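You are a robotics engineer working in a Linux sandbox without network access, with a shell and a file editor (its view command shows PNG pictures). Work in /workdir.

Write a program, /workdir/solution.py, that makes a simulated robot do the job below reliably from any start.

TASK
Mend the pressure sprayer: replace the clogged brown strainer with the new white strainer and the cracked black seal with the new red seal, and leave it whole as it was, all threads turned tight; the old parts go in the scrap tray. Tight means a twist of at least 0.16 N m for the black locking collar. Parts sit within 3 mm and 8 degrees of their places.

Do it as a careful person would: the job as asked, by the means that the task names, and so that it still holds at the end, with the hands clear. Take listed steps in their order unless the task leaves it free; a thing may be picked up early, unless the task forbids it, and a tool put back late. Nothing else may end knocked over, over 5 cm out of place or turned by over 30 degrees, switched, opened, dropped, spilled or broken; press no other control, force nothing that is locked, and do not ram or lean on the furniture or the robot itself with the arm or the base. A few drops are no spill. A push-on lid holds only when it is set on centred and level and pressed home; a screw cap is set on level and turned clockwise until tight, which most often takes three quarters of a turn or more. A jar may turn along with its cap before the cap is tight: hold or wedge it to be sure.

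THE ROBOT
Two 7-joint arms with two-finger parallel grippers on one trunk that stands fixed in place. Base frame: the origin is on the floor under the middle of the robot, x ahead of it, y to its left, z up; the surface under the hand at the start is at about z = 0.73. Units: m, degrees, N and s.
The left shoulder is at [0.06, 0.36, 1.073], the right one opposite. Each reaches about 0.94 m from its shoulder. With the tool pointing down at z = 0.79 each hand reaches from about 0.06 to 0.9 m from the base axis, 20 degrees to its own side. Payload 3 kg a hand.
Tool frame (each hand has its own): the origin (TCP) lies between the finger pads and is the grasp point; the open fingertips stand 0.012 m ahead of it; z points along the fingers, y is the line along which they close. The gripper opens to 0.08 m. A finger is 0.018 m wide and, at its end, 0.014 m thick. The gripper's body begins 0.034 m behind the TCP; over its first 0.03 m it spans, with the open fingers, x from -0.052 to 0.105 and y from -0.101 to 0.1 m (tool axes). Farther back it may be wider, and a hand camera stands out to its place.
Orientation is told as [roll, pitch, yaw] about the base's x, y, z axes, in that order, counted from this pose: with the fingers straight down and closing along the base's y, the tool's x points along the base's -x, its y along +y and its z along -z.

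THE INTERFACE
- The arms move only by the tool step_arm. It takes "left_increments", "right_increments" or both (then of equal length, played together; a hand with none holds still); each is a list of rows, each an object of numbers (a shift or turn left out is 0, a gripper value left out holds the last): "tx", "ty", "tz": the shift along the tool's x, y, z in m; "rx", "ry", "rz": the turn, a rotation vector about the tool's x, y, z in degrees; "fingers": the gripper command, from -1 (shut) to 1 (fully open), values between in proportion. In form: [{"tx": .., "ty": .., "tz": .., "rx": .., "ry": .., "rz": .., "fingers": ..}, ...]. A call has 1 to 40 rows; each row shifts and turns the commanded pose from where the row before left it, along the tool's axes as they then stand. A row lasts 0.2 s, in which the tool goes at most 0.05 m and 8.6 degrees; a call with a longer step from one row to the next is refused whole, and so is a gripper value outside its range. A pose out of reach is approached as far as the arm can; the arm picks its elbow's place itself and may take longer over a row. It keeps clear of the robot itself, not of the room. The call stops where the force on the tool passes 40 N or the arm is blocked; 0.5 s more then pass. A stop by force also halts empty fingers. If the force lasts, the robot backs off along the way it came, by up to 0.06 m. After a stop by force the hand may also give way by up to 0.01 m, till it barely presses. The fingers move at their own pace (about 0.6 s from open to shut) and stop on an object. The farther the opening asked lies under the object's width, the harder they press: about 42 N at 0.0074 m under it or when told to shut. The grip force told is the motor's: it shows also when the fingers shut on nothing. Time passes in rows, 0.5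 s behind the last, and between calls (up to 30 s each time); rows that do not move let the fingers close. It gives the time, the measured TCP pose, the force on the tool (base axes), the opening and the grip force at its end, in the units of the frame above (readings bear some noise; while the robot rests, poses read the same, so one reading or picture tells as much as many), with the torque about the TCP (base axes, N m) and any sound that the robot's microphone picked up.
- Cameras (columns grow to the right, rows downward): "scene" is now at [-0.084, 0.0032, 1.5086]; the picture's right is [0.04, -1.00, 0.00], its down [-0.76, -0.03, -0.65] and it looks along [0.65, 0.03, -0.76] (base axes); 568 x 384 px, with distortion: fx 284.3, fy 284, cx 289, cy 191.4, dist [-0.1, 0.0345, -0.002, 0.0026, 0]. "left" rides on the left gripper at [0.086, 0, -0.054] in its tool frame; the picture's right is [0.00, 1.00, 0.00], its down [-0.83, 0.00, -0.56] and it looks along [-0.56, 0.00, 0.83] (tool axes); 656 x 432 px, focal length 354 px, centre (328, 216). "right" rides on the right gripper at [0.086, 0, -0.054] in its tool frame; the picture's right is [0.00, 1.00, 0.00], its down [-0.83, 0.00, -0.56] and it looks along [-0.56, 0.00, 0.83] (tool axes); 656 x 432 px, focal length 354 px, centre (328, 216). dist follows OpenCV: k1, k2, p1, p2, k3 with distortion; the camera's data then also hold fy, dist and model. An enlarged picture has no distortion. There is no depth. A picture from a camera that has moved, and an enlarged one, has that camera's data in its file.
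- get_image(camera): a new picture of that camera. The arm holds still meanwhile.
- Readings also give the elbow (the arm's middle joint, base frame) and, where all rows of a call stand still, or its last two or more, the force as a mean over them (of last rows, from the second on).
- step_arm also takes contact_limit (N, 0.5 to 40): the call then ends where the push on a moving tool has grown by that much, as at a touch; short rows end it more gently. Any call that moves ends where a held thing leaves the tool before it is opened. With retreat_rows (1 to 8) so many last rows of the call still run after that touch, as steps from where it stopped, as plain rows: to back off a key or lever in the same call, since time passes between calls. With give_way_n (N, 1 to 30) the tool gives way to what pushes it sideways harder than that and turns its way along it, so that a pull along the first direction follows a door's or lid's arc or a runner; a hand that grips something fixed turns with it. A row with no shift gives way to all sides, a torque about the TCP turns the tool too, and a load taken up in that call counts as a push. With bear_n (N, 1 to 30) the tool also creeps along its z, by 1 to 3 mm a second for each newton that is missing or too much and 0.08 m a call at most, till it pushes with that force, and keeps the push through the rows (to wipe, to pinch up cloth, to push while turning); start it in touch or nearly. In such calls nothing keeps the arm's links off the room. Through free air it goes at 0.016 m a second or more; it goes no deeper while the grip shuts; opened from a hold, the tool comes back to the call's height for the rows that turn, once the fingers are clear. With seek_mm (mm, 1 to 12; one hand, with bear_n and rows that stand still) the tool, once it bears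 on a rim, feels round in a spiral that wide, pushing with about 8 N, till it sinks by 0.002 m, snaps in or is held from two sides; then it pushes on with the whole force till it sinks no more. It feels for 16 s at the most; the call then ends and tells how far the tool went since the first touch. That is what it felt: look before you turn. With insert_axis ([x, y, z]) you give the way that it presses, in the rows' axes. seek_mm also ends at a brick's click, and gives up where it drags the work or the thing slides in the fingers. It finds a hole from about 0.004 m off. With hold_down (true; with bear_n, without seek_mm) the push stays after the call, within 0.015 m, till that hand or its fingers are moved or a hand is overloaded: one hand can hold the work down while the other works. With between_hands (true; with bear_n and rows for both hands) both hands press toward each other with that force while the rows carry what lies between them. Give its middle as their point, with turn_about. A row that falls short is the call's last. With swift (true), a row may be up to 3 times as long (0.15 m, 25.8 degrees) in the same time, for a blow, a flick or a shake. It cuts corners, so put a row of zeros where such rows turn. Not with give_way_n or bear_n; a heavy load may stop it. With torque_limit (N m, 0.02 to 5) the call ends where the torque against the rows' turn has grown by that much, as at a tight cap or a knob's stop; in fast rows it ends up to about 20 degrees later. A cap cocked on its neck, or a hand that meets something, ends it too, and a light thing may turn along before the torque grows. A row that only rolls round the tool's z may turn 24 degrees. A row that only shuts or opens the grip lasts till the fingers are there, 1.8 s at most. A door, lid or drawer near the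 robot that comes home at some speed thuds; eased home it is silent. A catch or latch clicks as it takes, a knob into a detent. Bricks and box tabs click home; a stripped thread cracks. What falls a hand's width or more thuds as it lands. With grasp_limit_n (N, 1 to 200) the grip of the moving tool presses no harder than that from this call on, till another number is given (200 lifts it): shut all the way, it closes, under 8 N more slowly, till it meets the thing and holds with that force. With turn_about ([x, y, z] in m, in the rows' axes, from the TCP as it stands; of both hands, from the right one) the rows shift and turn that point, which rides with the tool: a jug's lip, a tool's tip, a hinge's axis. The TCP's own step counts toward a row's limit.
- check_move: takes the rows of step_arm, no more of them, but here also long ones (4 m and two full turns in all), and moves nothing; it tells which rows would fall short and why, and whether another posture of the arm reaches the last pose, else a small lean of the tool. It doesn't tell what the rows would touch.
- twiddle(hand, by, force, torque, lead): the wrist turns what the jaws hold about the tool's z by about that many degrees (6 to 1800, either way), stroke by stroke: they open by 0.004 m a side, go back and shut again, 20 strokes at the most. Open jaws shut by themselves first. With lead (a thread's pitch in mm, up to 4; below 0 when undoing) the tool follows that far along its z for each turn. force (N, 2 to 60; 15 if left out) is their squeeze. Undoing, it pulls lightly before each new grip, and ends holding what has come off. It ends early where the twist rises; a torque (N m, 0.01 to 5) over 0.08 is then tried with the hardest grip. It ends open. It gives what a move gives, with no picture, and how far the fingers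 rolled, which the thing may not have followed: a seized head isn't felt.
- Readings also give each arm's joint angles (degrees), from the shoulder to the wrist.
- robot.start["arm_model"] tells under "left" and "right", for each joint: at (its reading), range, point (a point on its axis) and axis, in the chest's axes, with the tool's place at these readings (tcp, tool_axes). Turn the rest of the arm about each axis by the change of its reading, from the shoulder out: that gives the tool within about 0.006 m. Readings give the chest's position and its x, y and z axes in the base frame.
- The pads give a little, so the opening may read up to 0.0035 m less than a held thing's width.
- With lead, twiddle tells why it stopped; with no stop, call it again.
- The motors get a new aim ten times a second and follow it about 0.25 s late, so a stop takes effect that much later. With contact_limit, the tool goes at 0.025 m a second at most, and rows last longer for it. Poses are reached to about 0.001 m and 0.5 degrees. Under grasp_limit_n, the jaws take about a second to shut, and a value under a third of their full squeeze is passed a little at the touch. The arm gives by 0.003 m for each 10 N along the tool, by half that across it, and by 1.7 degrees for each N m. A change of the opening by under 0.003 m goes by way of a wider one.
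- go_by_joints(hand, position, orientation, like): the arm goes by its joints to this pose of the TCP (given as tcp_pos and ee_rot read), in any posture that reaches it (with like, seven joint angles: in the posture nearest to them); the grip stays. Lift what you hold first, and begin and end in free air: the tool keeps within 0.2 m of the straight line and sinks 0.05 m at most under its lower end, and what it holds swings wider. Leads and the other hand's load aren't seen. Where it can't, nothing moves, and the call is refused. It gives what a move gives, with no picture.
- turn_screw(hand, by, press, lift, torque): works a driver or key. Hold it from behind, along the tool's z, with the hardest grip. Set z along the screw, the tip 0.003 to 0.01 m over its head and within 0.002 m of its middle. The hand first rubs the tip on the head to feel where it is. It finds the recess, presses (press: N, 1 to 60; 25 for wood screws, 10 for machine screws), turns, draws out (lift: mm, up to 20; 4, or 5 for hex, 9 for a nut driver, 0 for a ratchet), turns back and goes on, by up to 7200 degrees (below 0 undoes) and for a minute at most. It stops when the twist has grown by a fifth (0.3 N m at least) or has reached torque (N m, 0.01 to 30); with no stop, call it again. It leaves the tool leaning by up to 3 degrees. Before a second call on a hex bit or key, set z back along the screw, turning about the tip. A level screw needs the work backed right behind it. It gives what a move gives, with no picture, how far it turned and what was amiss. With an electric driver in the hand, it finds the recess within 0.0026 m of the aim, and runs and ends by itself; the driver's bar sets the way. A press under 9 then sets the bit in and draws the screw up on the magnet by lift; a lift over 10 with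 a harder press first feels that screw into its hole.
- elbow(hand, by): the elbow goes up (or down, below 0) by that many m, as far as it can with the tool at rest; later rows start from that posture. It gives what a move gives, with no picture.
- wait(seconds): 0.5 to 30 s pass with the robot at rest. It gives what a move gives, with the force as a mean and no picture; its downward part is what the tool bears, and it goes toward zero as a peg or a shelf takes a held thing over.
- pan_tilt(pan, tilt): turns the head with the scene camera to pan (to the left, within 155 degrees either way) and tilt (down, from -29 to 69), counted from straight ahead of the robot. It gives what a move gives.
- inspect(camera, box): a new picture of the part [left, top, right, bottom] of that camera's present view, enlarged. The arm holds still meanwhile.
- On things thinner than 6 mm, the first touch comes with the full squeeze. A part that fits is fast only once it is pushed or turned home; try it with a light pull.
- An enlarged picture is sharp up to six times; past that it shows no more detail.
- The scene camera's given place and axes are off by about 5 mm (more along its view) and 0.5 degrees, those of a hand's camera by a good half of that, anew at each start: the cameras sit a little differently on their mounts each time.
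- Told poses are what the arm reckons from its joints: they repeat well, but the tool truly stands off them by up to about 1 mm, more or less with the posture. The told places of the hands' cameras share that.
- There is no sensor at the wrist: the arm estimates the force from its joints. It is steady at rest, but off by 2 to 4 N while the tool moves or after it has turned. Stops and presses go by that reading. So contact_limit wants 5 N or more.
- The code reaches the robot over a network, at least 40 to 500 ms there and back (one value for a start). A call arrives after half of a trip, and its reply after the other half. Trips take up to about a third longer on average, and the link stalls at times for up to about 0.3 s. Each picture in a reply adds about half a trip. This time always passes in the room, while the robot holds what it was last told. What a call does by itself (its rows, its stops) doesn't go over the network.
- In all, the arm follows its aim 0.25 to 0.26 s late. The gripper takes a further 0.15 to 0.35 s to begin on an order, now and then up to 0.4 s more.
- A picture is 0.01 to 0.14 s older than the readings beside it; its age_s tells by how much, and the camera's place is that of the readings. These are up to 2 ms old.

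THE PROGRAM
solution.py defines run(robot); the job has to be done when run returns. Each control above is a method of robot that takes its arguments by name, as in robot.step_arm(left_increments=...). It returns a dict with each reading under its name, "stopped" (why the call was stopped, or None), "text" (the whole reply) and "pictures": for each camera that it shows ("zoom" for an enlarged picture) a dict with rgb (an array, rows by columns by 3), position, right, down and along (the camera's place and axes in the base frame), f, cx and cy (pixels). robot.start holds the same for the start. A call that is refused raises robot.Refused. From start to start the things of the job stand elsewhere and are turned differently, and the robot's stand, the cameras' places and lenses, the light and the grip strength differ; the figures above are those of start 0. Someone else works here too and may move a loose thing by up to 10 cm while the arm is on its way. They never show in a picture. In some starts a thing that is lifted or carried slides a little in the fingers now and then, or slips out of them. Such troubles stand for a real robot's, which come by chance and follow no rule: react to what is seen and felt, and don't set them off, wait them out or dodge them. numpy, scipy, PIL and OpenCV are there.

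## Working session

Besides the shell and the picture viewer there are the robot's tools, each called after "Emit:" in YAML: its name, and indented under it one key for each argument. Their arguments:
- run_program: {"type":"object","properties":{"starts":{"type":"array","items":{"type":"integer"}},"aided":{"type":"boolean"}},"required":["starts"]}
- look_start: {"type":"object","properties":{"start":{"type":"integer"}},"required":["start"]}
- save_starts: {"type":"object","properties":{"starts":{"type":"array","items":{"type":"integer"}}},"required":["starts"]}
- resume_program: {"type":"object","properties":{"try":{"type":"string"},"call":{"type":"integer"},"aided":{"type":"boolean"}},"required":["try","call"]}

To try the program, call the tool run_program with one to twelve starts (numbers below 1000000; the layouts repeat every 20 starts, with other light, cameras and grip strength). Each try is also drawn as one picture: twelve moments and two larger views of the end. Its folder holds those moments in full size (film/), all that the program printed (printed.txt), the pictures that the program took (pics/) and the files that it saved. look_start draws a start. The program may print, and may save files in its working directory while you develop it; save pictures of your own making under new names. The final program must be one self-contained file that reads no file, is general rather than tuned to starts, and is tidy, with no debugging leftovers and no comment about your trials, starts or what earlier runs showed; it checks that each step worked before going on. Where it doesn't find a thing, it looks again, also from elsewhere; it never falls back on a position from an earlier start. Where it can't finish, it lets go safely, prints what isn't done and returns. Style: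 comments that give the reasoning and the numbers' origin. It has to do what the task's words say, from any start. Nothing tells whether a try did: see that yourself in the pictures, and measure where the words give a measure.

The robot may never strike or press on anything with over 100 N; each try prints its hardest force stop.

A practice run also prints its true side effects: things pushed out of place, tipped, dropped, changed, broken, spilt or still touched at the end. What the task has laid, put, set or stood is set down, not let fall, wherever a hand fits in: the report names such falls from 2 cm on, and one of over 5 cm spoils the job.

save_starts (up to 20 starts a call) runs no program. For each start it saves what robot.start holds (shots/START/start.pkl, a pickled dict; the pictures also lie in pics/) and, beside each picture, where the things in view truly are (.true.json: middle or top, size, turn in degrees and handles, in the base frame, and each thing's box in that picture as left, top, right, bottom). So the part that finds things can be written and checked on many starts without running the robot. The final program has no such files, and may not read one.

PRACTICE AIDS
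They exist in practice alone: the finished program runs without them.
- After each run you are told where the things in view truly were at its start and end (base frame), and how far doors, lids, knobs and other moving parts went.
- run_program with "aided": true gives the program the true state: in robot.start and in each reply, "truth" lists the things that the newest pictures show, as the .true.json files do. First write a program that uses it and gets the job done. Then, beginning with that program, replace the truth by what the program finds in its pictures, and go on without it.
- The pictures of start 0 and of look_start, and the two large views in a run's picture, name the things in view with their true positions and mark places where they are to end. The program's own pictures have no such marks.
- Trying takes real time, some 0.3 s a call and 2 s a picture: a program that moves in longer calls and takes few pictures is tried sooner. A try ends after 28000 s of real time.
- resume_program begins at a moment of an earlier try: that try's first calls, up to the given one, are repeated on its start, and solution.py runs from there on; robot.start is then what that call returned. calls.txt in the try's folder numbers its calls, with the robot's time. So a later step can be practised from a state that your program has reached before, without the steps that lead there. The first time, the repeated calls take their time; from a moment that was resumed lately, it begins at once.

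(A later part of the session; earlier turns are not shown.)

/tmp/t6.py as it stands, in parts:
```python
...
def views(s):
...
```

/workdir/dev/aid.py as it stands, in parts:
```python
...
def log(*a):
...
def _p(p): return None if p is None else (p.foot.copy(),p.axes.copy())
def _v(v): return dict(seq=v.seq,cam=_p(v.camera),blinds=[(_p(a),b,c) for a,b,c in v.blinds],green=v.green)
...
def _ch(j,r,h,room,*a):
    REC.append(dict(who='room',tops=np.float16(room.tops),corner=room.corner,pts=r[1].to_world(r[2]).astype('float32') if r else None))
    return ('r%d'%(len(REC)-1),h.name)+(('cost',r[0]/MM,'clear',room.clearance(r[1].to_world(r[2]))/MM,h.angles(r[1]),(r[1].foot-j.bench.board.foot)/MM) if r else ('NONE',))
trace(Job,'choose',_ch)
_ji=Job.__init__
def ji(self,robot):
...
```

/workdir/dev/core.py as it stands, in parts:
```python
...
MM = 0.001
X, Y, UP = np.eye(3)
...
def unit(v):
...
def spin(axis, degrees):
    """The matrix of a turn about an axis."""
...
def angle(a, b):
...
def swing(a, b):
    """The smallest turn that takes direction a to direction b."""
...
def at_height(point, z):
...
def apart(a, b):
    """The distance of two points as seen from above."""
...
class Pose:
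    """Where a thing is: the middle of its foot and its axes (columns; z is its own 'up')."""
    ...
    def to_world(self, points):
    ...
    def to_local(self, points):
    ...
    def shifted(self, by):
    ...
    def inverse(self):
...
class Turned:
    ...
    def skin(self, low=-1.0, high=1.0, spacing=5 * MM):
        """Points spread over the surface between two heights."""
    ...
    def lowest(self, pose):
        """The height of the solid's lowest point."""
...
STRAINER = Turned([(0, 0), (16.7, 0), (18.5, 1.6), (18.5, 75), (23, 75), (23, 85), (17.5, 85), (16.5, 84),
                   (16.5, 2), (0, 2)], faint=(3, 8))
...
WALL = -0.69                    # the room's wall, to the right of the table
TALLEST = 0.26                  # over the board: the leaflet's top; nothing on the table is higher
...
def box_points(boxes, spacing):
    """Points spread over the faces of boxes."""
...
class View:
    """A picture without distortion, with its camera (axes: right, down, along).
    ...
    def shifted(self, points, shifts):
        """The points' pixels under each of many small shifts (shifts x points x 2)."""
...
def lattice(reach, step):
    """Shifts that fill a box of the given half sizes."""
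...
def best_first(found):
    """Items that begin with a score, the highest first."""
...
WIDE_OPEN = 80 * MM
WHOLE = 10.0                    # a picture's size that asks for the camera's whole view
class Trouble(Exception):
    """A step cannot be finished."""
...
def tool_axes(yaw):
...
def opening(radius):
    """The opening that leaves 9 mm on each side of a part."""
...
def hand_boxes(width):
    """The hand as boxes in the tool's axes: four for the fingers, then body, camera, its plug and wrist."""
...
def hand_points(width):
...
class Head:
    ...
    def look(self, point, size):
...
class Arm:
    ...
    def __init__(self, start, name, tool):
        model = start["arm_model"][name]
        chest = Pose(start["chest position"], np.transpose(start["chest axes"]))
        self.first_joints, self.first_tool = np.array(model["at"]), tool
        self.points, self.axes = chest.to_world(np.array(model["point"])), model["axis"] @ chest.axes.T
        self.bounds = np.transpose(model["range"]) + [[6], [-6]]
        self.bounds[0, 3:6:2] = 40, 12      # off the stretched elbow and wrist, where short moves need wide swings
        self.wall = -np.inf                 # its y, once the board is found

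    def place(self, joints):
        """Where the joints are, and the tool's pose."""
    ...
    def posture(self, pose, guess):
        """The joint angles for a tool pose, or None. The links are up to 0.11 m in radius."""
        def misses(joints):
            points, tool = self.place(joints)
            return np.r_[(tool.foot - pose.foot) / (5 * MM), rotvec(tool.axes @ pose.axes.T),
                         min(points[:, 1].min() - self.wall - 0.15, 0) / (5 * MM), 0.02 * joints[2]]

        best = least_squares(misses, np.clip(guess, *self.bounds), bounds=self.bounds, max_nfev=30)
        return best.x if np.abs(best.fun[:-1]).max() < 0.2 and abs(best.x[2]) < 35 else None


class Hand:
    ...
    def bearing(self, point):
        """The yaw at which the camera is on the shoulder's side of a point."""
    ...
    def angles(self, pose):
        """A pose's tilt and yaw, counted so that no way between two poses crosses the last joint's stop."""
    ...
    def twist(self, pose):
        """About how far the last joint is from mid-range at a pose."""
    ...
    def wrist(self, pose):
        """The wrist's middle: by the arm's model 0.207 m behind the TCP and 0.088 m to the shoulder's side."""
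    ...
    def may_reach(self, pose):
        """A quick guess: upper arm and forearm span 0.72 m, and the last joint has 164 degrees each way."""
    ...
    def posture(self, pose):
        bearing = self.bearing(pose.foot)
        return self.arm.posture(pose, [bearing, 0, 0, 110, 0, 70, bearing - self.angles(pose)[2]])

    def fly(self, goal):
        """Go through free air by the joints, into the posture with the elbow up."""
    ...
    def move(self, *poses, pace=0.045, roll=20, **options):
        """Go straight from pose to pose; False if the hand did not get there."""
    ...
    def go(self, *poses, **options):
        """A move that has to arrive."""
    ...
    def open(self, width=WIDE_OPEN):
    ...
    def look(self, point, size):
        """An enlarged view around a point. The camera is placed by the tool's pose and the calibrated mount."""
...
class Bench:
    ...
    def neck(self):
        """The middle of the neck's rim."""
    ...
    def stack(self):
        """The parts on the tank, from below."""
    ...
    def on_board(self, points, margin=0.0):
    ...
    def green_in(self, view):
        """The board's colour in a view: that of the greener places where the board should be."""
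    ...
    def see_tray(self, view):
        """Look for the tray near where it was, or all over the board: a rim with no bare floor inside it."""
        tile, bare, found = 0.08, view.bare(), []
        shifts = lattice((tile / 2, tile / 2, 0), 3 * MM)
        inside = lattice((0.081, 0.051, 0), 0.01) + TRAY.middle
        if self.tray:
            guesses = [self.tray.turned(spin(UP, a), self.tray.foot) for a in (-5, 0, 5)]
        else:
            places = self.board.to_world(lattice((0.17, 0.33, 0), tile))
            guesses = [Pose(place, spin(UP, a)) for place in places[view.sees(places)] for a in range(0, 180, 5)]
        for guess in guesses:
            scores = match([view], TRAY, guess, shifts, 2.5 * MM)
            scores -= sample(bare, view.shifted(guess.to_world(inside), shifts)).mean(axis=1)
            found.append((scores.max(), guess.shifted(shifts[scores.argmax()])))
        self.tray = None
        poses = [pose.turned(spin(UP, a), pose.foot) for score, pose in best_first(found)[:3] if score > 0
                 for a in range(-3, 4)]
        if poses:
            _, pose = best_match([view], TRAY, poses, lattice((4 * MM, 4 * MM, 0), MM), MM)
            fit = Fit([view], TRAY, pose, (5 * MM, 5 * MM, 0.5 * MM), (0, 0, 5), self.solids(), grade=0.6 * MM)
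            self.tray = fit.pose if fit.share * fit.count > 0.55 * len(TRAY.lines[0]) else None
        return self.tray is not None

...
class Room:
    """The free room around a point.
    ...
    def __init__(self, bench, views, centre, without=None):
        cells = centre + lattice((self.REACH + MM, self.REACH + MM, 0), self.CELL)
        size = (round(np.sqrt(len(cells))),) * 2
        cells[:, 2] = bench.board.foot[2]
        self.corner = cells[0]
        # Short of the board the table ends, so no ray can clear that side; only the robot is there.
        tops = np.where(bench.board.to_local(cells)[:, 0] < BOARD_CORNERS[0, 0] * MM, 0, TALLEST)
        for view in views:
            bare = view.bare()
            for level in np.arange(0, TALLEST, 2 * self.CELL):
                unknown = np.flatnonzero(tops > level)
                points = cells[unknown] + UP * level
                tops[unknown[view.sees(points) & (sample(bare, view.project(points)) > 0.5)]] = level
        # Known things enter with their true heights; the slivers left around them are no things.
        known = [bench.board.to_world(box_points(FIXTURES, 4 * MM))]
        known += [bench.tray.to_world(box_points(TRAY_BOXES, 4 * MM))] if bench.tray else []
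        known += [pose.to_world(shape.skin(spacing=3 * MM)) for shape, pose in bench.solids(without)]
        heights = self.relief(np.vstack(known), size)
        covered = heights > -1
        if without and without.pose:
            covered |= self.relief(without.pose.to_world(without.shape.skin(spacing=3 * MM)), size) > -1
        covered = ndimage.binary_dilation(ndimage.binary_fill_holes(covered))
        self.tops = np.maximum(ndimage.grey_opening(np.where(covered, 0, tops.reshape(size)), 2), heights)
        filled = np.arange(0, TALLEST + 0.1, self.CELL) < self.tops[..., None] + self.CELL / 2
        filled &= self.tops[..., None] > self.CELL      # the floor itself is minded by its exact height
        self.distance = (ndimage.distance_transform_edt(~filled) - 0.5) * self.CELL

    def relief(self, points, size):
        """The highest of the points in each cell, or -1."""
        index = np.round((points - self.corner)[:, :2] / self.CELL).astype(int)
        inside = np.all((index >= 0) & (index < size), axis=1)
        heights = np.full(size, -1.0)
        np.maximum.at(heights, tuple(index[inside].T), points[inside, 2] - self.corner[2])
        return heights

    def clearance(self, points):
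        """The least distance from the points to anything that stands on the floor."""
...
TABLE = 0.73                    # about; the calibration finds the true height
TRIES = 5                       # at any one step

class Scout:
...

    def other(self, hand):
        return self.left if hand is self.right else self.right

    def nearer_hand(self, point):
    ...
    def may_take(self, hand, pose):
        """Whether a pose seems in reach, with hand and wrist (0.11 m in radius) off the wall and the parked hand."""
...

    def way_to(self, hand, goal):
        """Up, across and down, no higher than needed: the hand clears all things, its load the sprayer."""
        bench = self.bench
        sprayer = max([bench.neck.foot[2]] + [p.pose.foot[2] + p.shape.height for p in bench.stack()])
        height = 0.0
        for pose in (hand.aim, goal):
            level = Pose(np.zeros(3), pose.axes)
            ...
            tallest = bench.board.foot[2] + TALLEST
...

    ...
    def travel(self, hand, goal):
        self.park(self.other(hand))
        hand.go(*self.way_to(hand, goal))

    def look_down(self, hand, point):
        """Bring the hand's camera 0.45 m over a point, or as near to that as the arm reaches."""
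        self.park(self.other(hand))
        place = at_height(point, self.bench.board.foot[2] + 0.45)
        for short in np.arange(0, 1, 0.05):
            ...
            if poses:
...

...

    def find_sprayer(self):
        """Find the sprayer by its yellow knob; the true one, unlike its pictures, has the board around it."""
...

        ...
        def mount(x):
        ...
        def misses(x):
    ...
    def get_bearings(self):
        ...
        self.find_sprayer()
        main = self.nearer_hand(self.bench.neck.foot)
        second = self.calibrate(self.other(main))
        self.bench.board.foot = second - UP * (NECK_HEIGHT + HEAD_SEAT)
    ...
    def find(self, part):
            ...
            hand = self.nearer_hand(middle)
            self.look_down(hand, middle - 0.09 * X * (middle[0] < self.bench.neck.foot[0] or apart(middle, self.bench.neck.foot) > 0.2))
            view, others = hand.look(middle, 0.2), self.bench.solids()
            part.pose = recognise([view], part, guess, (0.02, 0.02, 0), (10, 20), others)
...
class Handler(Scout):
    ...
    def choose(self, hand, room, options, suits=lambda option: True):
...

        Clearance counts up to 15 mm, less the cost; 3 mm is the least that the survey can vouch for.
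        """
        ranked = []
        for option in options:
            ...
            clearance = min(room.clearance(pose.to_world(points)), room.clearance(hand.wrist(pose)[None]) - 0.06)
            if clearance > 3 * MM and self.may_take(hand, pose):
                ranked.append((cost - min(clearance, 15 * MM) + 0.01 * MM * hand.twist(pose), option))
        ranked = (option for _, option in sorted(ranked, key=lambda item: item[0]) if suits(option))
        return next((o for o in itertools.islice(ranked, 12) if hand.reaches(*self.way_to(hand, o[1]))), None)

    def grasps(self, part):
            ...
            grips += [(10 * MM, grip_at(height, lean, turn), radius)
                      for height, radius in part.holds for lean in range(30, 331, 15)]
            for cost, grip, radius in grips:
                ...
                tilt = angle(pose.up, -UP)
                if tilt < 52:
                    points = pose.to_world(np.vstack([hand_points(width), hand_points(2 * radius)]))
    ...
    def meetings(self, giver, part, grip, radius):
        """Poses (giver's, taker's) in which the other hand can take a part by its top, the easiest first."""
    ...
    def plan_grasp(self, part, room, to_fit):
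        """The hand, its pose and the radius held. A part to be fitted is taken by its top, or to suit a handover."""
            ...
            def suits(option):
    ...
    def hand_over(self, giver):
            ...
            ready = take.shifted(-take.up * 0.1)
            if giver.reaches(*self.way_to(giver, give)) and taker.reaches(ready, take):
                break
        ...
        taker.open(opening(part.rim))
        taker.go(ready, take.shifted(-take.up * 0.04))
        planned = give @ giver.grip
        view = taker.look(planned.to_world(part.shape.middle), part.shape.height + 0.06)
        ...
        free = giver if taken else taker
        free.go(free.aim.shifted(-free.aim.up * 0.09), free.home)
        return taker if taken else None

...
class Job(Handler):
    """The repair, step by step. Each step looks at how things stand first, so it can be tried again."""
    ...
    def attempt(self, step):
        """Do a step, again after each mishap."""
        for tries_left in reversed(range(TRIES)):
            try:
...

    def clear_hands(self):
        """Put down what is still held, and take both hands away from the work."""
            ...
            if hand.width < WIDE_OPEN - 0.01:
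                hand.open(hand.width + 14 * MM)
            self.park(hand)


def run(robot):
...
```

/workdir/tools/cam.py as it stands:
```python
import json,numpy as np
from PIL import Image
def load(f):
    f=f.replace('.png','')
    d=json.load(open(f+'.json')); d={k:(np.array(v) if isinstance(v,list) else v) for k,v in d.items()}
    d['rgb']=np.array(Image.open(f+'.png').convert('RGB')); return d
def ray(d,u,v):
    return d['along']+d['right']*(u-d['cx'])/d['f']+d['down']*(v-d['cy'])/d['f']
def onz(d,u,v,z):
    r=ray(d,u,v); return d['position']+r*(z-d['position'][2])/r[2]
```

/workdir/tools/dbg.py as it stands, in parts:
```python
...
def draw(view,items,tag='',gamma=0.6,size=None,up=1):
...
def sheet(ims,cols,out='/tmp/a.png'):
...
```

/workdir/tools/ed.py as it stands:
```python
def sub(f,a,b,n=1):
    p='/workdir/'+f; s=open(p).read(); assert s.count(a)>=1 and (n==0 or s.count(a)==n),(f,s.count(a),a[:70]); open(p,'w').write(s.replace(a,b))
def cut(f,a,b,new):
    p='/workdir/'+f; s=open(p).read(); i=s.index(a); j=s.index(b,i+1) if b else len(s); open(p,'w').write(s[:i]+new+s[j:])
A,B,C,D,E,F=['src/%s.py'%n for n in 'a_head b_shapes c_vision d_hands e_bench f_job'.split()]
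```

```bash
cd /workdir && cat > /tmp/t11.py <<'E'
from dbg import *
import core
class FR:
    Refused=Exception
    def __init__(s,n): s.start=pickle.load(open(f'shots/{n}/start.pkl','rb'))
J=Job(FR(11)); rng=np.random.default_rng(0)
ls=core.least_squares; L=[]
def f(*a,**k): r=ls(*a,**k); L.append(r); return r
core.least_squares=f
print(J.left.posture(Pose([.33,-.1,1.1],tool_axes(-60)@spin(Y,30))),L[-1].x,L[-1].fun,L[-1].nfev,J.left.arm.bounds)
ok=[];t0=time.time();bad=0
for i in range(400):
    h=J.left; p=Pose([rng.uniform(.3,.75),rng.uniform(-.25,.4),rng.uniform(.98,1.1)],spin(spin(UP,rng.uniform(0,360))@X,rng.choice([0,30,50]))@tool_axes(rng.uniform(0,360)))
    if not h.may_reach(p): continue
    q=h.posture(p)
    if q is None:
        bad+=1
        if bad<8: print(p.foot,h.angles(p),L[-1].x.round(),abs(L[-1].fun).max().round(2),L[-1].nfev)
    else: ok.append(q)
print(len(ok),bad,(time.time()-t0)/400,np.mean([r.nfev for r in L]))
P=box_points(hand_boxes(.08),1); S=[]
for a,b in zip(ok,ok[1:]):
    T=[h.arm.place(a+(b-a)*s)[1] for s in np.linspace(0,1,11)]; z=[t.to_world(P)[:,2].min() for t in T]
    S.append(((min(z)-min(z[0],z[-1]))/MM,np.linalg.norm(np.cross(T[5].foot-T[0].foot,unit(T[-1].foot-T[0].foot)))/MM))
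print(np.percentile(S,[0,1,5,20,50,99,100],axis=0).T)
E
./py /tmp/t11.py
```

```text
None [-69.37 -83.35  65.96  82.88  61.25 137.27 -49.5 ] [-0.03 -0.01 -0.02  0.   -0.01 -0.03  0.    1.32] 30 [[-158.  -93. -158.   40. -158.   12. -203.]
 [ 158.   93.  158.  168.  158.  173.  113.]]
[0.3  0.31 0.98] [ -6.37 -49.59 -49.26] [  21.  -28.  -15.  168. -158.   12.  111.] 19.13 19
[0.37 0.04 1.08] [   6.07   49.63 -214.36] [-89. -93.  64.  95.  58. 164. 113.] 1.27 15
[ 0.39 -0.19  1.05] [   0.      0.   -118.08] [-158.  -93.  -56.   74. -102.  128.  -26.] 7.24 26
[0.5  0.37 1.04] [ -26.75   13.58 -136.72] [  45.   93. -120.  111.   51.  159.  113.] 16.08 21
[0.75 0.37 1.04] [   1.46  -29.96 -169.45] [ 52.  26. -51. 117.  90.  14. 113.] 14.31 18
[0.54 0.04 1.09] [ 48.39  12.59 -96.48] [-69. -44.  97. 138. 158.  12. 113.] 61.55 20
[ 0.4  -0.17  1.01] [   0.      0.   -160.53] [-91. -17. 151. 127. 145.  12. 113.] 39.98 24
123 163 0.021017794013023377 19.89198606271777
[[-20.93 -15.48  -9.86   0.     0.     0.     0.  ]
 [  0.36   1.18   3.3    9.29  20.74 103.49 109.25]]
```

```bash
cd /workdir && python3 - <<'E'
import pickle,numpy as np
np.set_printoptions(precision=2,suppress=True,linewidth=170)
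d=pickle.load(open('shots/11/start.pkl','rb'))
for h in ('left','right'): print(h,d['arm_model'][h]['range'][6],d['arm_model'][h]['axis'][6],d['arm_model'][h]['at'])
print([l for l in d['text'].split('\n') if 'allow' in l])
for s in (0,18):
    T=np.load(f'runs/014_start{s}/track.npy'); 
    for t in T[(T[:,0]>44)&(T[:,0]<64)][::2]: print(t[0],t[5:15])
E
```

```text
left [-209.0, 119.0] [-0.0021, -0.0013, 1.0] [2.17, -8.06, 3.26, 118.5, 0.4, 69.44, 5.25]
right [-209.0, 119.0] [0.0002, 0.0, -1.0] [10.77, 11.15, 4.99, 100.47, -1.04, 68.41, 16.07]
[]
46.0 [  0.18   0.32   1.37  -5.     9.4   34.6  120.5   -6.7   52.1    4.8 ]
48.0 [   0.24    0.38    1.35  -31.8    24.3    63.3   121.1   -28.4    51.2  -160.8 ]
51.0 [   0.24    0.38    1.34  -31.9    24.4    63.1   122.    -28.7    49.8  -160.2 ]
53.0 [  0.2    0.32   1.36   4.4   12.4   24.7  122.8   -7.3   46.1   95.2 ]
55.0 [   0.24    0.38    1.35  -31.8    24.     63.    121.7   -28.     50.2  -161.5 ]
58.0 [   0.24    0.38    1.34  -31.2    24.2    62.4   121.8   -28.4    49.8  -160.6 ]
60.0 [  0.2    0.31   1.36   7.8   12.4   21.3  122.5   -6.1   46.5   94.5 ]
62.0 [   0.24    0.38    1.35  -30.9    23.5    62.    121.6   -27.2    50.3  -161.5 ]
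46.0 [  0.02   0.32   1.39   3.9  -19.8   28.7  149.5   12.7   48.8   -9.7 ]
48.0 [   0.07    0.35    1.4    27.4   -12.7     5.2   152.4     1.7    40.1  -181.7 ]
51.0 [   0.07    0.35    1.4    27.3   -12.6     5.3   152.9     1.8    39.5  -181.1 ]
53.0 [  0.03   0.3    1.39 -10.   -17.3   44.   152.1   17.9   41.9   77.1 ]
55.0 [   0.06    0.35    1.4    26.1   -12.9     6.6   152.7     2.7    39.9  -182.4 ]
58.0 [   0.07    0.34    1.4    25.8   -12.2     6.8   152.6     2.     39.6  -181.4 ]
60.0 [  0.04   0.3    1.39  -8.1  -16.6   42.2  152.1   16.6   41.4   78.  ]
62.0 [   0.07    0.35    1.4    26.7   -12.6     6.    152.5     1.6    40.2  -181.7 ]
```

```bash
cd /workdir && ./py - <<'EOF'
from ed import *
sub(D,'''        bearing = self.bearing(pose.foot)
        return self.arm.posture(pose, [bearing, 0, 0, 110, 0, 70, bearing - self.angles(pose)[2]])
''','''        bearing, yaw = -self.side * self.bearing(pose.foot), -self.side * self.angles(pose)[2]     # the left is mirrored
        return self.arm.posture(pose, [bearing, 0, 0, 110, 0, 70, bearing - yaw])
''')
sub(D,'''        best = least_squares(misses, np.clip(guess, *self.bounds), bounds=self.bounds, max_nfev=30)
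        return best.x if np.abs(best.fun[:-1]).max() < 0.2 and abs(best.x[2]) < 35 else None
''','''        guess = np.clip(guess, *self.bounds)
        joints = guess + least_squares(lambda change: misses(guess + change), np.zeros(7), x_scale=15,
                                       bounds=self.bounds - guess, method="dogbox", max_nfev=20).x
        return joints if np.abs(misses(joints)[:-1]).max() < 0.3 and abs(joints[2]) < 35 else None
''')
sub(D,'0.02 * joints[2]]','0.05 * joints[2]]')
EOF
./py /tmp/t11.py
```

```text
[ 59.62  16.51   0.    89.88  -0.15 103.6   -0.37] [  0.01  16.51   0.   -20.12  -0.15  33.6    0.01] [-0. -0.  0. -0. -0. -0.  0.  0.] 6 [[-158.  -93. -158.   40. -158.   12. -203.]
 [ 158.   93.  158.  168.  158.  173.  113.]]
[0.3  0.31 0.98] [ -6.37 -49.59 -49.26] [  26.  -35.  -48.   58. -147.  -58.  116.] 21.15 20
[0.63 0.3  1.  ] [ -8.59 -28.74 -64.4 ] [  6.   3.  -4.  27.  26. -58. -22.] 0.7 10
[ 0.45 -0.09  1.08] [ -43.04  -25.45 -188.43] [-74. -10.  78.  21.  78. -58. -64.] 3.88 15
[0.64 0.2  1.09] [ 22.08 -44.86  64.46] [-83. -27.  82.  22. -30. -53.  33.] 4.09 16
[0.56 0.39 1.08] [  8.83 -49.21 -40.14] [ 36. -23. -43.  37. -97. -58.  79.] 2.16 11
[0.56 0.1  1.06] [  3.29 -49.89  39.54] [-67. -19.  66.  30. -46. -58.  46.] 3.28 12
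[ 0.42 -0.02  1.05] [ -29.54   -5.22 -232.07] [ 39. -15. -41.  33.  17. -45. -17.] 2.04 9
255 31 0.00952100932598114 7.331010452961673
[[-48.19 -25.39 -13.11  -1.76   0.     0.     0.  ]
 [  0.54   1.9    4.33  11.12  22.25  99.98 113.7 ]]
```

```bash
cd /workdir && ./py - <<'EOF'
from ed import *
sub(D,'''        self.bounds[0, 3:6:2] = 40, 12      # off the stretched elbow and wrist, where short moves need wide swings
''','''        self.bounds[0, 3] = 40              # off the stretched elbow, where short moves need wide swings
''')
cut(F,'    def way_to(','    def look_down(','''    def clear_height(self, hand, pose, straight=False):
        """How high a pose must be to clear all things; going straight over the board, a load has only the sprayer to clear."""
        bench, level = self.bench, Pose(np.zeros(3), pose.axes)
        under = tallest = bench.board.foot[2] + TALLEST
        if straight and bench.on_board(pose.foot, -0.04):
            under = max([bench.neck.foot[2]] + [p.pose.foot[2] + p.shape.height for p in bench.stack()])
        fingers, body = (level.to_world(box_points(boxes, 1))[:, 2].min() for boxes in np.split(hand_boxes(WIDE_OPEN), [4]))
        load = hand.part.shape.lowest(level @ hand.grip) if hand.part else 0.0
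        return max(under - min(load, fingers), tallest - body) + 0.02

    def reaches(self, hand, goal):
        """Whether the arm can come down to a pose from above without flipping its wrist."""
        above = Pose(at_height(goal.foot, max(goal.foot[2], self.clear_height(hand, goal))), goal.axes)
        high, low = hand.posture(above), hand.posture(goal)
        return high is not None and low is not None and abs(high[4] - low[4]) < 60

    def transit(self, hand, goal):
        """Up, across and down. A load that keeps its attitude is carried straight, low and slowly."""
        straight = hand.part is not None and angle(hand.aim.up, goal.up) < 30
        height = max(self.clear_height(hand, pose, straight) for pose in (hand.aim, goal))
        risen, above = (Pose(at_height(pose.foot, max(pose.foot[2], height)), pose.axes) for pose in (hand.aim, goal))
        if straight:
            hand.go(risen, above, goal, pace=0.025)
        else:
            hand.go(risen)
            hand.fly(above)
            hand.go(goal)

    def park(self, hand):
        if np.linalg.norm(hand.aim.foot - hand.home.foot) > 0.02:
            self.transit(hand, hand.home)

    def travel(self, hand, goal):
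        self.park(self.other(hand))
        self.transit(hand, goal)

''')
sub(F,'''        self.park(self.other(hand))
        place = at_height(point''','''        place = at_height(point''')
sub(F,'''            if poses:
                hand.move(*self.way_to(hand, min(poses, key=hand.roll_to)))
                return
''','''            for pose in sorted(poses, key=hand.roll_to):
                if self.reaches(hand, pose):
                    self.travel(hand, pose)
                    return
''')
sub(F,"itertools.islice(ranked, 12) if hand.reaches(*self.way_to(hand, o[1]))","itertools.islice(ranked, 100) if self.reaches(hand, o[1])")
sub(F,"if giver.reaches(*self.way_to(giver, give)) and taker.reaches(ready, take):","if self.reaches(giver, give) and self.reaches(taker, ready) and self.reaches(taker, take):")
sub(F,"        taker.go(ready, take.shifted(-take.up * 0.04))\n","        taker.fly(ready)\n        taker.go(take.shifted(-take.up * 0.04))\n")
sub(F,"        free.go(free.aim.shifted(-free.aim.up * 0.09), free.home)\n","        free.go(free.aim.shifted(-free.aim.up * 0.09))\n        free.fly(free.home)\n")
sub(F,'''        main = self.nearer_hand(self.bench.neck.foot)
        second''','''        self.left.arm.wall = self.right.arm.wall = self.bench.board.foot[1] + WALL
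        main = self.nearer_hand(self.bench.neck.foot)
        second''')
sub(F,'''                hand.open(hand.width + 14 * MM)
            self.park(hand)
''','''                hand.open(hand.width + 14 * MM)
            with contextlib.suppress(Mishap):
                self.park(hand)
''')
EOF
cat >> tools/dbg.py <<'E'
import core
class Run:
    def __init__(s,n,st):
        s.d='/workdir/runs/%03d_start%d'%(n,st); s.R=pickle.load(open(s.d+'/rec.pkl','rb'))
        s.pics=sorted((f[:-4] for f in glob.glob(s.d+'/pics/*.png') if '/000_' not in f),key=lambda f:int(f.split('/')[-1].split('_')[0]))
    def view(s,v): return View(load(s.pics[v['seq']]),Pose(*v['cam']),[(Pose(*a),b,c) for a,b,c in v['blinds']],v['green'])
    def __getitem__(s,k):
        r=dict(s.R[k]); r['views']=[s.view(v) for v in r.get('views',[])]
        if 'shape' in r: r['shape']=getattr(core,r['shape']); r['others']=[(getattr(core,a),Pose(*p)) for a,p in r['others']]
        for k in ('pose','guess','first','board','tray'):
            if r.get(k) is not None: r[k]=Pose(*r[k])
        return type('R',(),r)
    def show(s,ks,cols=3,size=(420,277)):
        sheet([draw(v,[(r.shape,r.pose,r.others)] if hasattr(r,'shape') else [],'r%d'%k,size=size) for k in ks for r in [s[k]] for v in (r.views if r.who=='room' else r.views[-1:])],cols)
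def roomimg(tops,corner,pts=None,up=4):
    im=cv2.applyColorMap(np.uint8(np.clip(np.float32(tops),0,.26)/.26*255),cv2.COLORMAP_TURBO)[...,::-1]; im=np.ascontiguousarray(cv2.resize(im,None,fx=up,fy=up,interpolation=0))
    if pts is not None:
        for p in ((pts-corner)[:,:2]/.005+.5)*up: cv2.circle(im,(int(p[1]),int(p[0])),0,(255,255,255),-1)
    return np.ascontiguousarray(im[::-1,::-1])
class FR:
    Refused=Exception
    def __init__(s,n): s.start=pickle.load(open(f'/workdir/shots/{n%20}/start.pkl','rb'))
E
./py - <<'EOF'
from ed import *
sub('dev/aid.py',"REC.append(dict(who='room',","REC.append(dict(who='room',views=[_v(v) for v in room.views],board=_p(j.bench.board),tray=_p(j.bench.tray),parts=[_p(p.pose) for p in j.bench.parts],")
sub('dev/aid.py',"_ji=Job.__init__","_ri=Room.__init__\ndef ri(self,bench,views,*a,**k): _ri(self,bench,views,*a,**k); self.views=views\nRoom.__init__=ri\n_ji=Job.__init__")
EOF
grep -A8 'install new strainer' runs/014_start7/log.txt | grep -v hardest | head -8 | cut -c1-170
cat > /tmp/t12.py <<'E'
from dbg import *
R=Run(14,7); k=[i for i,r in enumerate(R.R) if r['who']=='room' and r['pts'] is None][0]; r=R[k-1]; m=R[k]
seq=R.R[k-1]['views'][0]['seq']
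sheet([draw(r.views[0],[(r.shape,r.pose,r.others)],size=(600,395)),roomimg(m.tops,m.corner,r.pose.to_world(STRAINER.skin()))[40:440]]+[draw(View(load(R.pics[seq+i])),[],size=(600,395)) for i in (1,3)],2)
E
./py /tmp/t12.py
```

```text
#179 258s install new strainer
#179 258s pick_up new strainer
#179 258s find new strainer
--
#220 357s install new strainer
#220 357s pick_up new strainer
#220 357s find new strainer
#223 361s    rec r48 find new strainer OK 0.79 tint 1.00 [127.3 -322.9 -164.4] tilt 86.52 err [-0.3 0.6 1.4] ttilt 87
```

View /tmp/a.png

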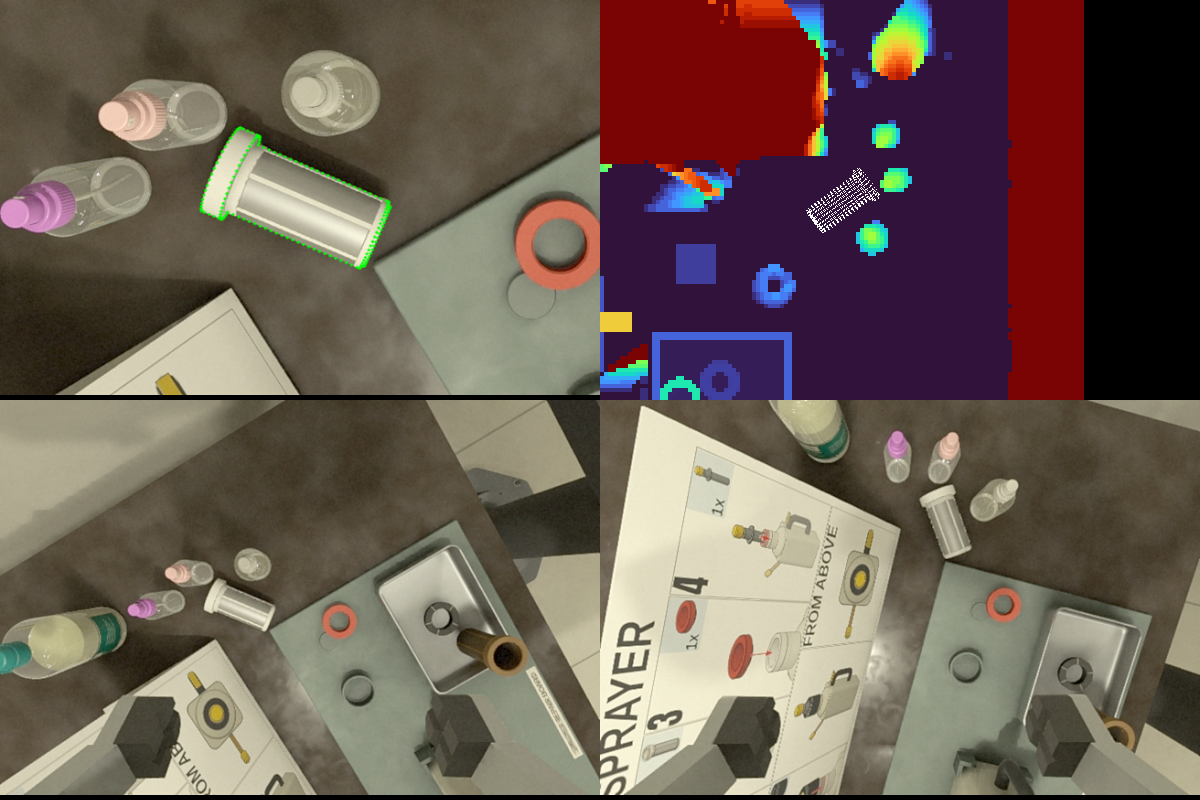

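```bash
cd /workdir && ./py - <<'EOF'
from ed import *
sub(E,'''        self.tops = np.maximum(ndimage.grey_opening(np.where(covered, 0, tops.reshape(size)), 2), heights)
''','''        tops = ndimage.grey_opening(np.where(covered, 0, tops.reshape(size)), 2)
        self.tops = np.maximum(self.slope_leaflet(tops, bench.board.to_local(cells).reshape(*size, 3)), heights)
''')
sub(E,'''    def relief(self''','''    @staticmethod
    def slope_leaflet(tops, cells):
        """No ray clears the room over the leaflet, the one wide thing behind the board; but it leans back by 27 degrees."""
        behind = (cells[..., 0] > 0.1) & (np.abs(cells[..., 1]) < 0.45)
        wide = ndimage.binary_opening(behind & (tops >= TALLEST), np.ones((14, 14)))
        if wide.sum() > 600:
            depths = [cells @ spin(UP, facing) @ X for facing in range(-35, 36)]
            depth = min((d - d[wide].min() for d in depths), key=lambda d: d[wide].mean())      # from its front edge
            wide = ndimage.binary_dilation(wide, iterations=2)
            tops[wide] = np.minimum(tops[wide], 0.015 + 2.1 * np.maximum(depth[wide], 0))
        return tops

    def relief(self''')
sub(F,"for lean in range(30, 331, 15)]","for lean in range(30, 331, 10)]")
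sub(F,"if tilt < 52:","if tilt < 58:")
EOF
cat > /tmp/t12.py <<'E'
from dbg import *
R=Run(14,7); k=[i for i,r in enumerate(R.R) if r['who']=='room' and r['pts'] is None][0]; r=R[k-1]; m=R[k]
J=Job(FR(7)); J.bench.board=Pose([.555,.14,.738]); J.right.arm.wall=-.55; p=J.new_strainer; p.pose=r.pose
room=Room.__new__(Room); room.corner=m.corner
cells=(m.corner+[.3,.3,0]+lattice((.301,.301,0),.005)).reshape(121,121,3)
room.tops=Room.slope_leaflet(np.round(np.float64(m.tops),3),J.bench.board.to_local(cells))
filled = (np.arange(0, TALLEST + 0.1, .005) < room.tops[..., None] + .0025)&(room.tops[..., None] > .005)
room.distance = (ndimage.distance_transform_edt(~filled) - 0.5) * .005
t0=time.time(); h,pose,rad=J.plan_grasp(p,room,True); P=pose.to_world(hand_points(opening(rad)))
print(h.name,h.angles(pose),room.clearance(P)/MM,p.pose.to_local(pose.foot)/MM,h.posture(pose),time.time()-t0)
for g,t in J.meetings(h,p,pose.inverse()@p.pose,rad)[:3]: print(h.angles(g),h.posture(g),J.left.angles(t),J.left.posture(t))
sheet([roomimg(room.tops,m.corner,P,3)],1)
E
./py /tmp/t12.py
```

```text
Traceback (most recent call last):
  File "/tmp/t12.py", line 9, in <module>
    t0=time.time(); h,pose,rad=J.plan_grasp(p,room,True); P=pose.to_world(hand_points(opening(rad)))
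                               ~~~~~~~~~~~~^^^^^^^^^^^^^
  File "/workdir/dev/core.py", line 1285, in plan_grasp
    raise Mishap(f"no hand can get at the {part.name}")
core.Mishap: no hand can get at the new strainer
```

```bash
cd /workdir && sed -i 's/^t0=time.time(); h,pose/G=list(J.grasps(p)); O=sorted([(room.clearance(g[1].to_world(g[2]))\/MM,i) for i,g in enumerate(G)])[::-1]\nfor c,i in O[:8]: g=G[i]; W=g[1].to_world(g[2]); d=[room.clearance(w[None]) for w in W]; print(round(c,1),round(g[0]\/MM,1),J.right.angles(g[1]),p.pose.to_local(g[1].foot)\/MM,J.may_take(J.right,g[1]),J.reaches(J.right,g[1]),g[2][np.argmin(d)]\/MM,W[np.argmin(d)])\ng=G[O[0][1]]; sheet([roomimg(room.tops,m.corner,g[1].to_world(g[2]),4)[80:400,60:400]],1)\n&/' /tmp/t12.py; ./py /tmp/t12.py 2>&1 | head -9
```

```text
-1.5 12.4 [-19.13 -13.89 125.99] [ 0.01  2.82 13.97] True True [106.  15. -40.] [ 0.73 -0.27  0.83]
-1.5 16.3 [-10.72 -25.71 123.8 ] [-0.7   6.23 14.2 ] True True [106.  -5. -40.] [ 0.73 -0.27  0.83]
-1.9 13.4 [-27.22 -19.77 125.99] [ 0.01  2.6  13.5 ] True True [ -32. -102. -110.] [ 0.72 -0.06  0.83]
-2.5 18.1 [-28.14 -36.09 120.93] [-0.57  5.75 28.3 ] True True [11.   46.25 -6.  ] [ 0.66 -0.24  0.76]
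-2.5 19.1 [-28.14 -36.09 120.93] [-0.57  6.7  13.36] True True [-52.     7.33 -75.  ] [ 0.63 -0.13  0.77]
-2.5 11.4 [-11.04  -8.02 -54.01] [ 0.01  2.95 14.48] True True [ 78.33 -15.   -52.  ] [ 0.63 -0.13  0.79]
-2.5 19.0 [-37.15 -40.8  119.35] [-0.48  5.3  27.92] True True [-37.5    7.33 -98.  ] [ 0.63 -0.13  0.78]
-2.5 16.9 [-19.33 -31.05 122.4 ] [-0.65  5.74 28.71] True True [ 11.    46.25 -11.6 ] [ 0.66 -0.24  0.76]
Traceback (most recent call last):
```

View /tmp/a.png

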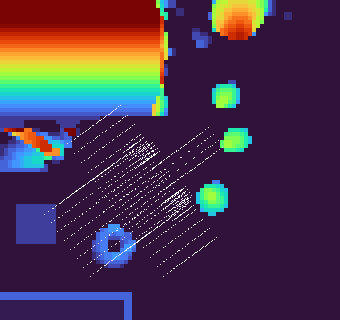

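```bash
cd /workdir && ./py - <<'EOF'
from ed import *
cut(F,'    def look_down(','    def find_sprayer(','''    def look_down(self, hand, point, aside=np.zeros(3)):
        """Aim the hand's camera at a point from 0.45 m over the board, as near to `aside` of it as the arm gets."""
        place = at_height(point + aside, self.bench.board.foot[2] + 0.45)
        for short in np.arange(0, 1, 0.1):
            eye = place + short * at_height(hand.shoulder + [0.42, -0.2 * hand.side, 0] - place, 0)
            # The camera looks 34 degrees off the tool's axis, so the tool leans nearly as far the other way.
            attitudes = [swing(-UP, point - eye) @ tool_axes(yaw) @ spin(Y, 30) for yaw in range(0, 360, 15)]
            poses = [Pose(eye - axes @ hand.mount.foot, axes) for axes in attitudes]
            poses = [pose for pose in poses if angle(pose.up, -UP) < 36 and self.may_take(hand, pose)]
            for pose in sorted(poses, key=hand.roll_to):
                if self.reaches(hand, pose):
                    self.travel(hand, pose)
                    return

    def survey(self, hand, centre, without=None):
        """The free room around a point. Each view leaves shadows and glare, so it takes three, or nine on a second try."""
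        views, sides = [], [(0.09, 180), (0.09, 300), (0.09, 60)]
        for distance, side in sides + [(0.25, side) for side in range(90, 450, 60) if self.setbacks]:
            self.look_down(hand, centre, distance * spin(UP, side) @ X)
            views.append(hand.look(centre, WHOLE))
            hand.green = views[-1].green = self.bench.green_in(views[-1])
        return Room(self.bench, views, centre, without)

''')
sub(F,'''parts)

    def other(''','''parts)
        self.setbacks = 0                   # in the present step

    def other(''')
sub(F,'TRIES = 5 ','TRIES = 8 ')
sub(F,'''            self.look_down(hand, middle - 0.09 * X * (middle[0] < self.bench.neck.foot[0] or apart(middle, self.bench.neck.foot) > 0.2))
''','''            # A little from the side, which tells the part's height and tilt, and past the tank rather than over it.
            aside = 0.1 * unit(np.cross(UP, middle - self.bench.neck.foot))
            self.look_down(hand, middle, aside * np.sign(aside @ (hand.shoulder - middle)))
''')
cut(F,'        for tries_left in reversed','    def clear_hands','''        for self.setbacks in range(TRIES):
            try:
                return step()
            except Mishap as mishap:
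                print(f"Setback: {mishap}.")
        raise Trouble(f"{TRIES} tries went wrong")

''')
sub(F,'''        Clearance counts up to 15 mm, less the cost; 3 mm is the least that the survey can vouch for.
        """
        ranked = []''','''        Clearance counts up to 15 mm, less the cost; 2 mm is the least that the survey can vouch for.
        After setbacks chance has a say, so that what went wrong is not just done again.
        """
        ranked, chance = [], np.random.default_rng(self.setbacks)''')
sub(F,'''            if clearance > 3 * MM and self.may_take(hand, pose):
                ranked.append((cost - min(clearance, 15 * MM) + 0.01 * MM * hand.twist(pose), option))
        ranked = (option for _, option in sorted(ranked, key=lambda item: item[0]) if suits(option))
''','''            if clearance > 2 * MM and self.may_take(hand, pose):
                cost += MM * (0.01 * hand.twist(pose) + max(self.setbacks - 1, 0) * chance.random())
                ranked.append((min(clearance, 15 * MM) - cost, option))
        ranked = (option for _, option in best_first(ranked) if suits(option))
''')
EOF
cat > tools/lg.sh <<'E'
#!/bin/bash
# lg.sh RUN : condensed problems per start
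for d in $(ls -d /workdir/runs/$1_* | sort -V); do echo "== ${d##*/} $(tail -1 $d/log.txt | cut -c1-90)"; grep -E '!!!|   > ' $d/log.txt | grep -v -E 'TOUCH|torque grew' | cut -c1-${3:-150} | head -${2:-6}; done
E
chmod +x tools/lg.sh; ./mk
```

```text
1761 /workdir/solution.py
```

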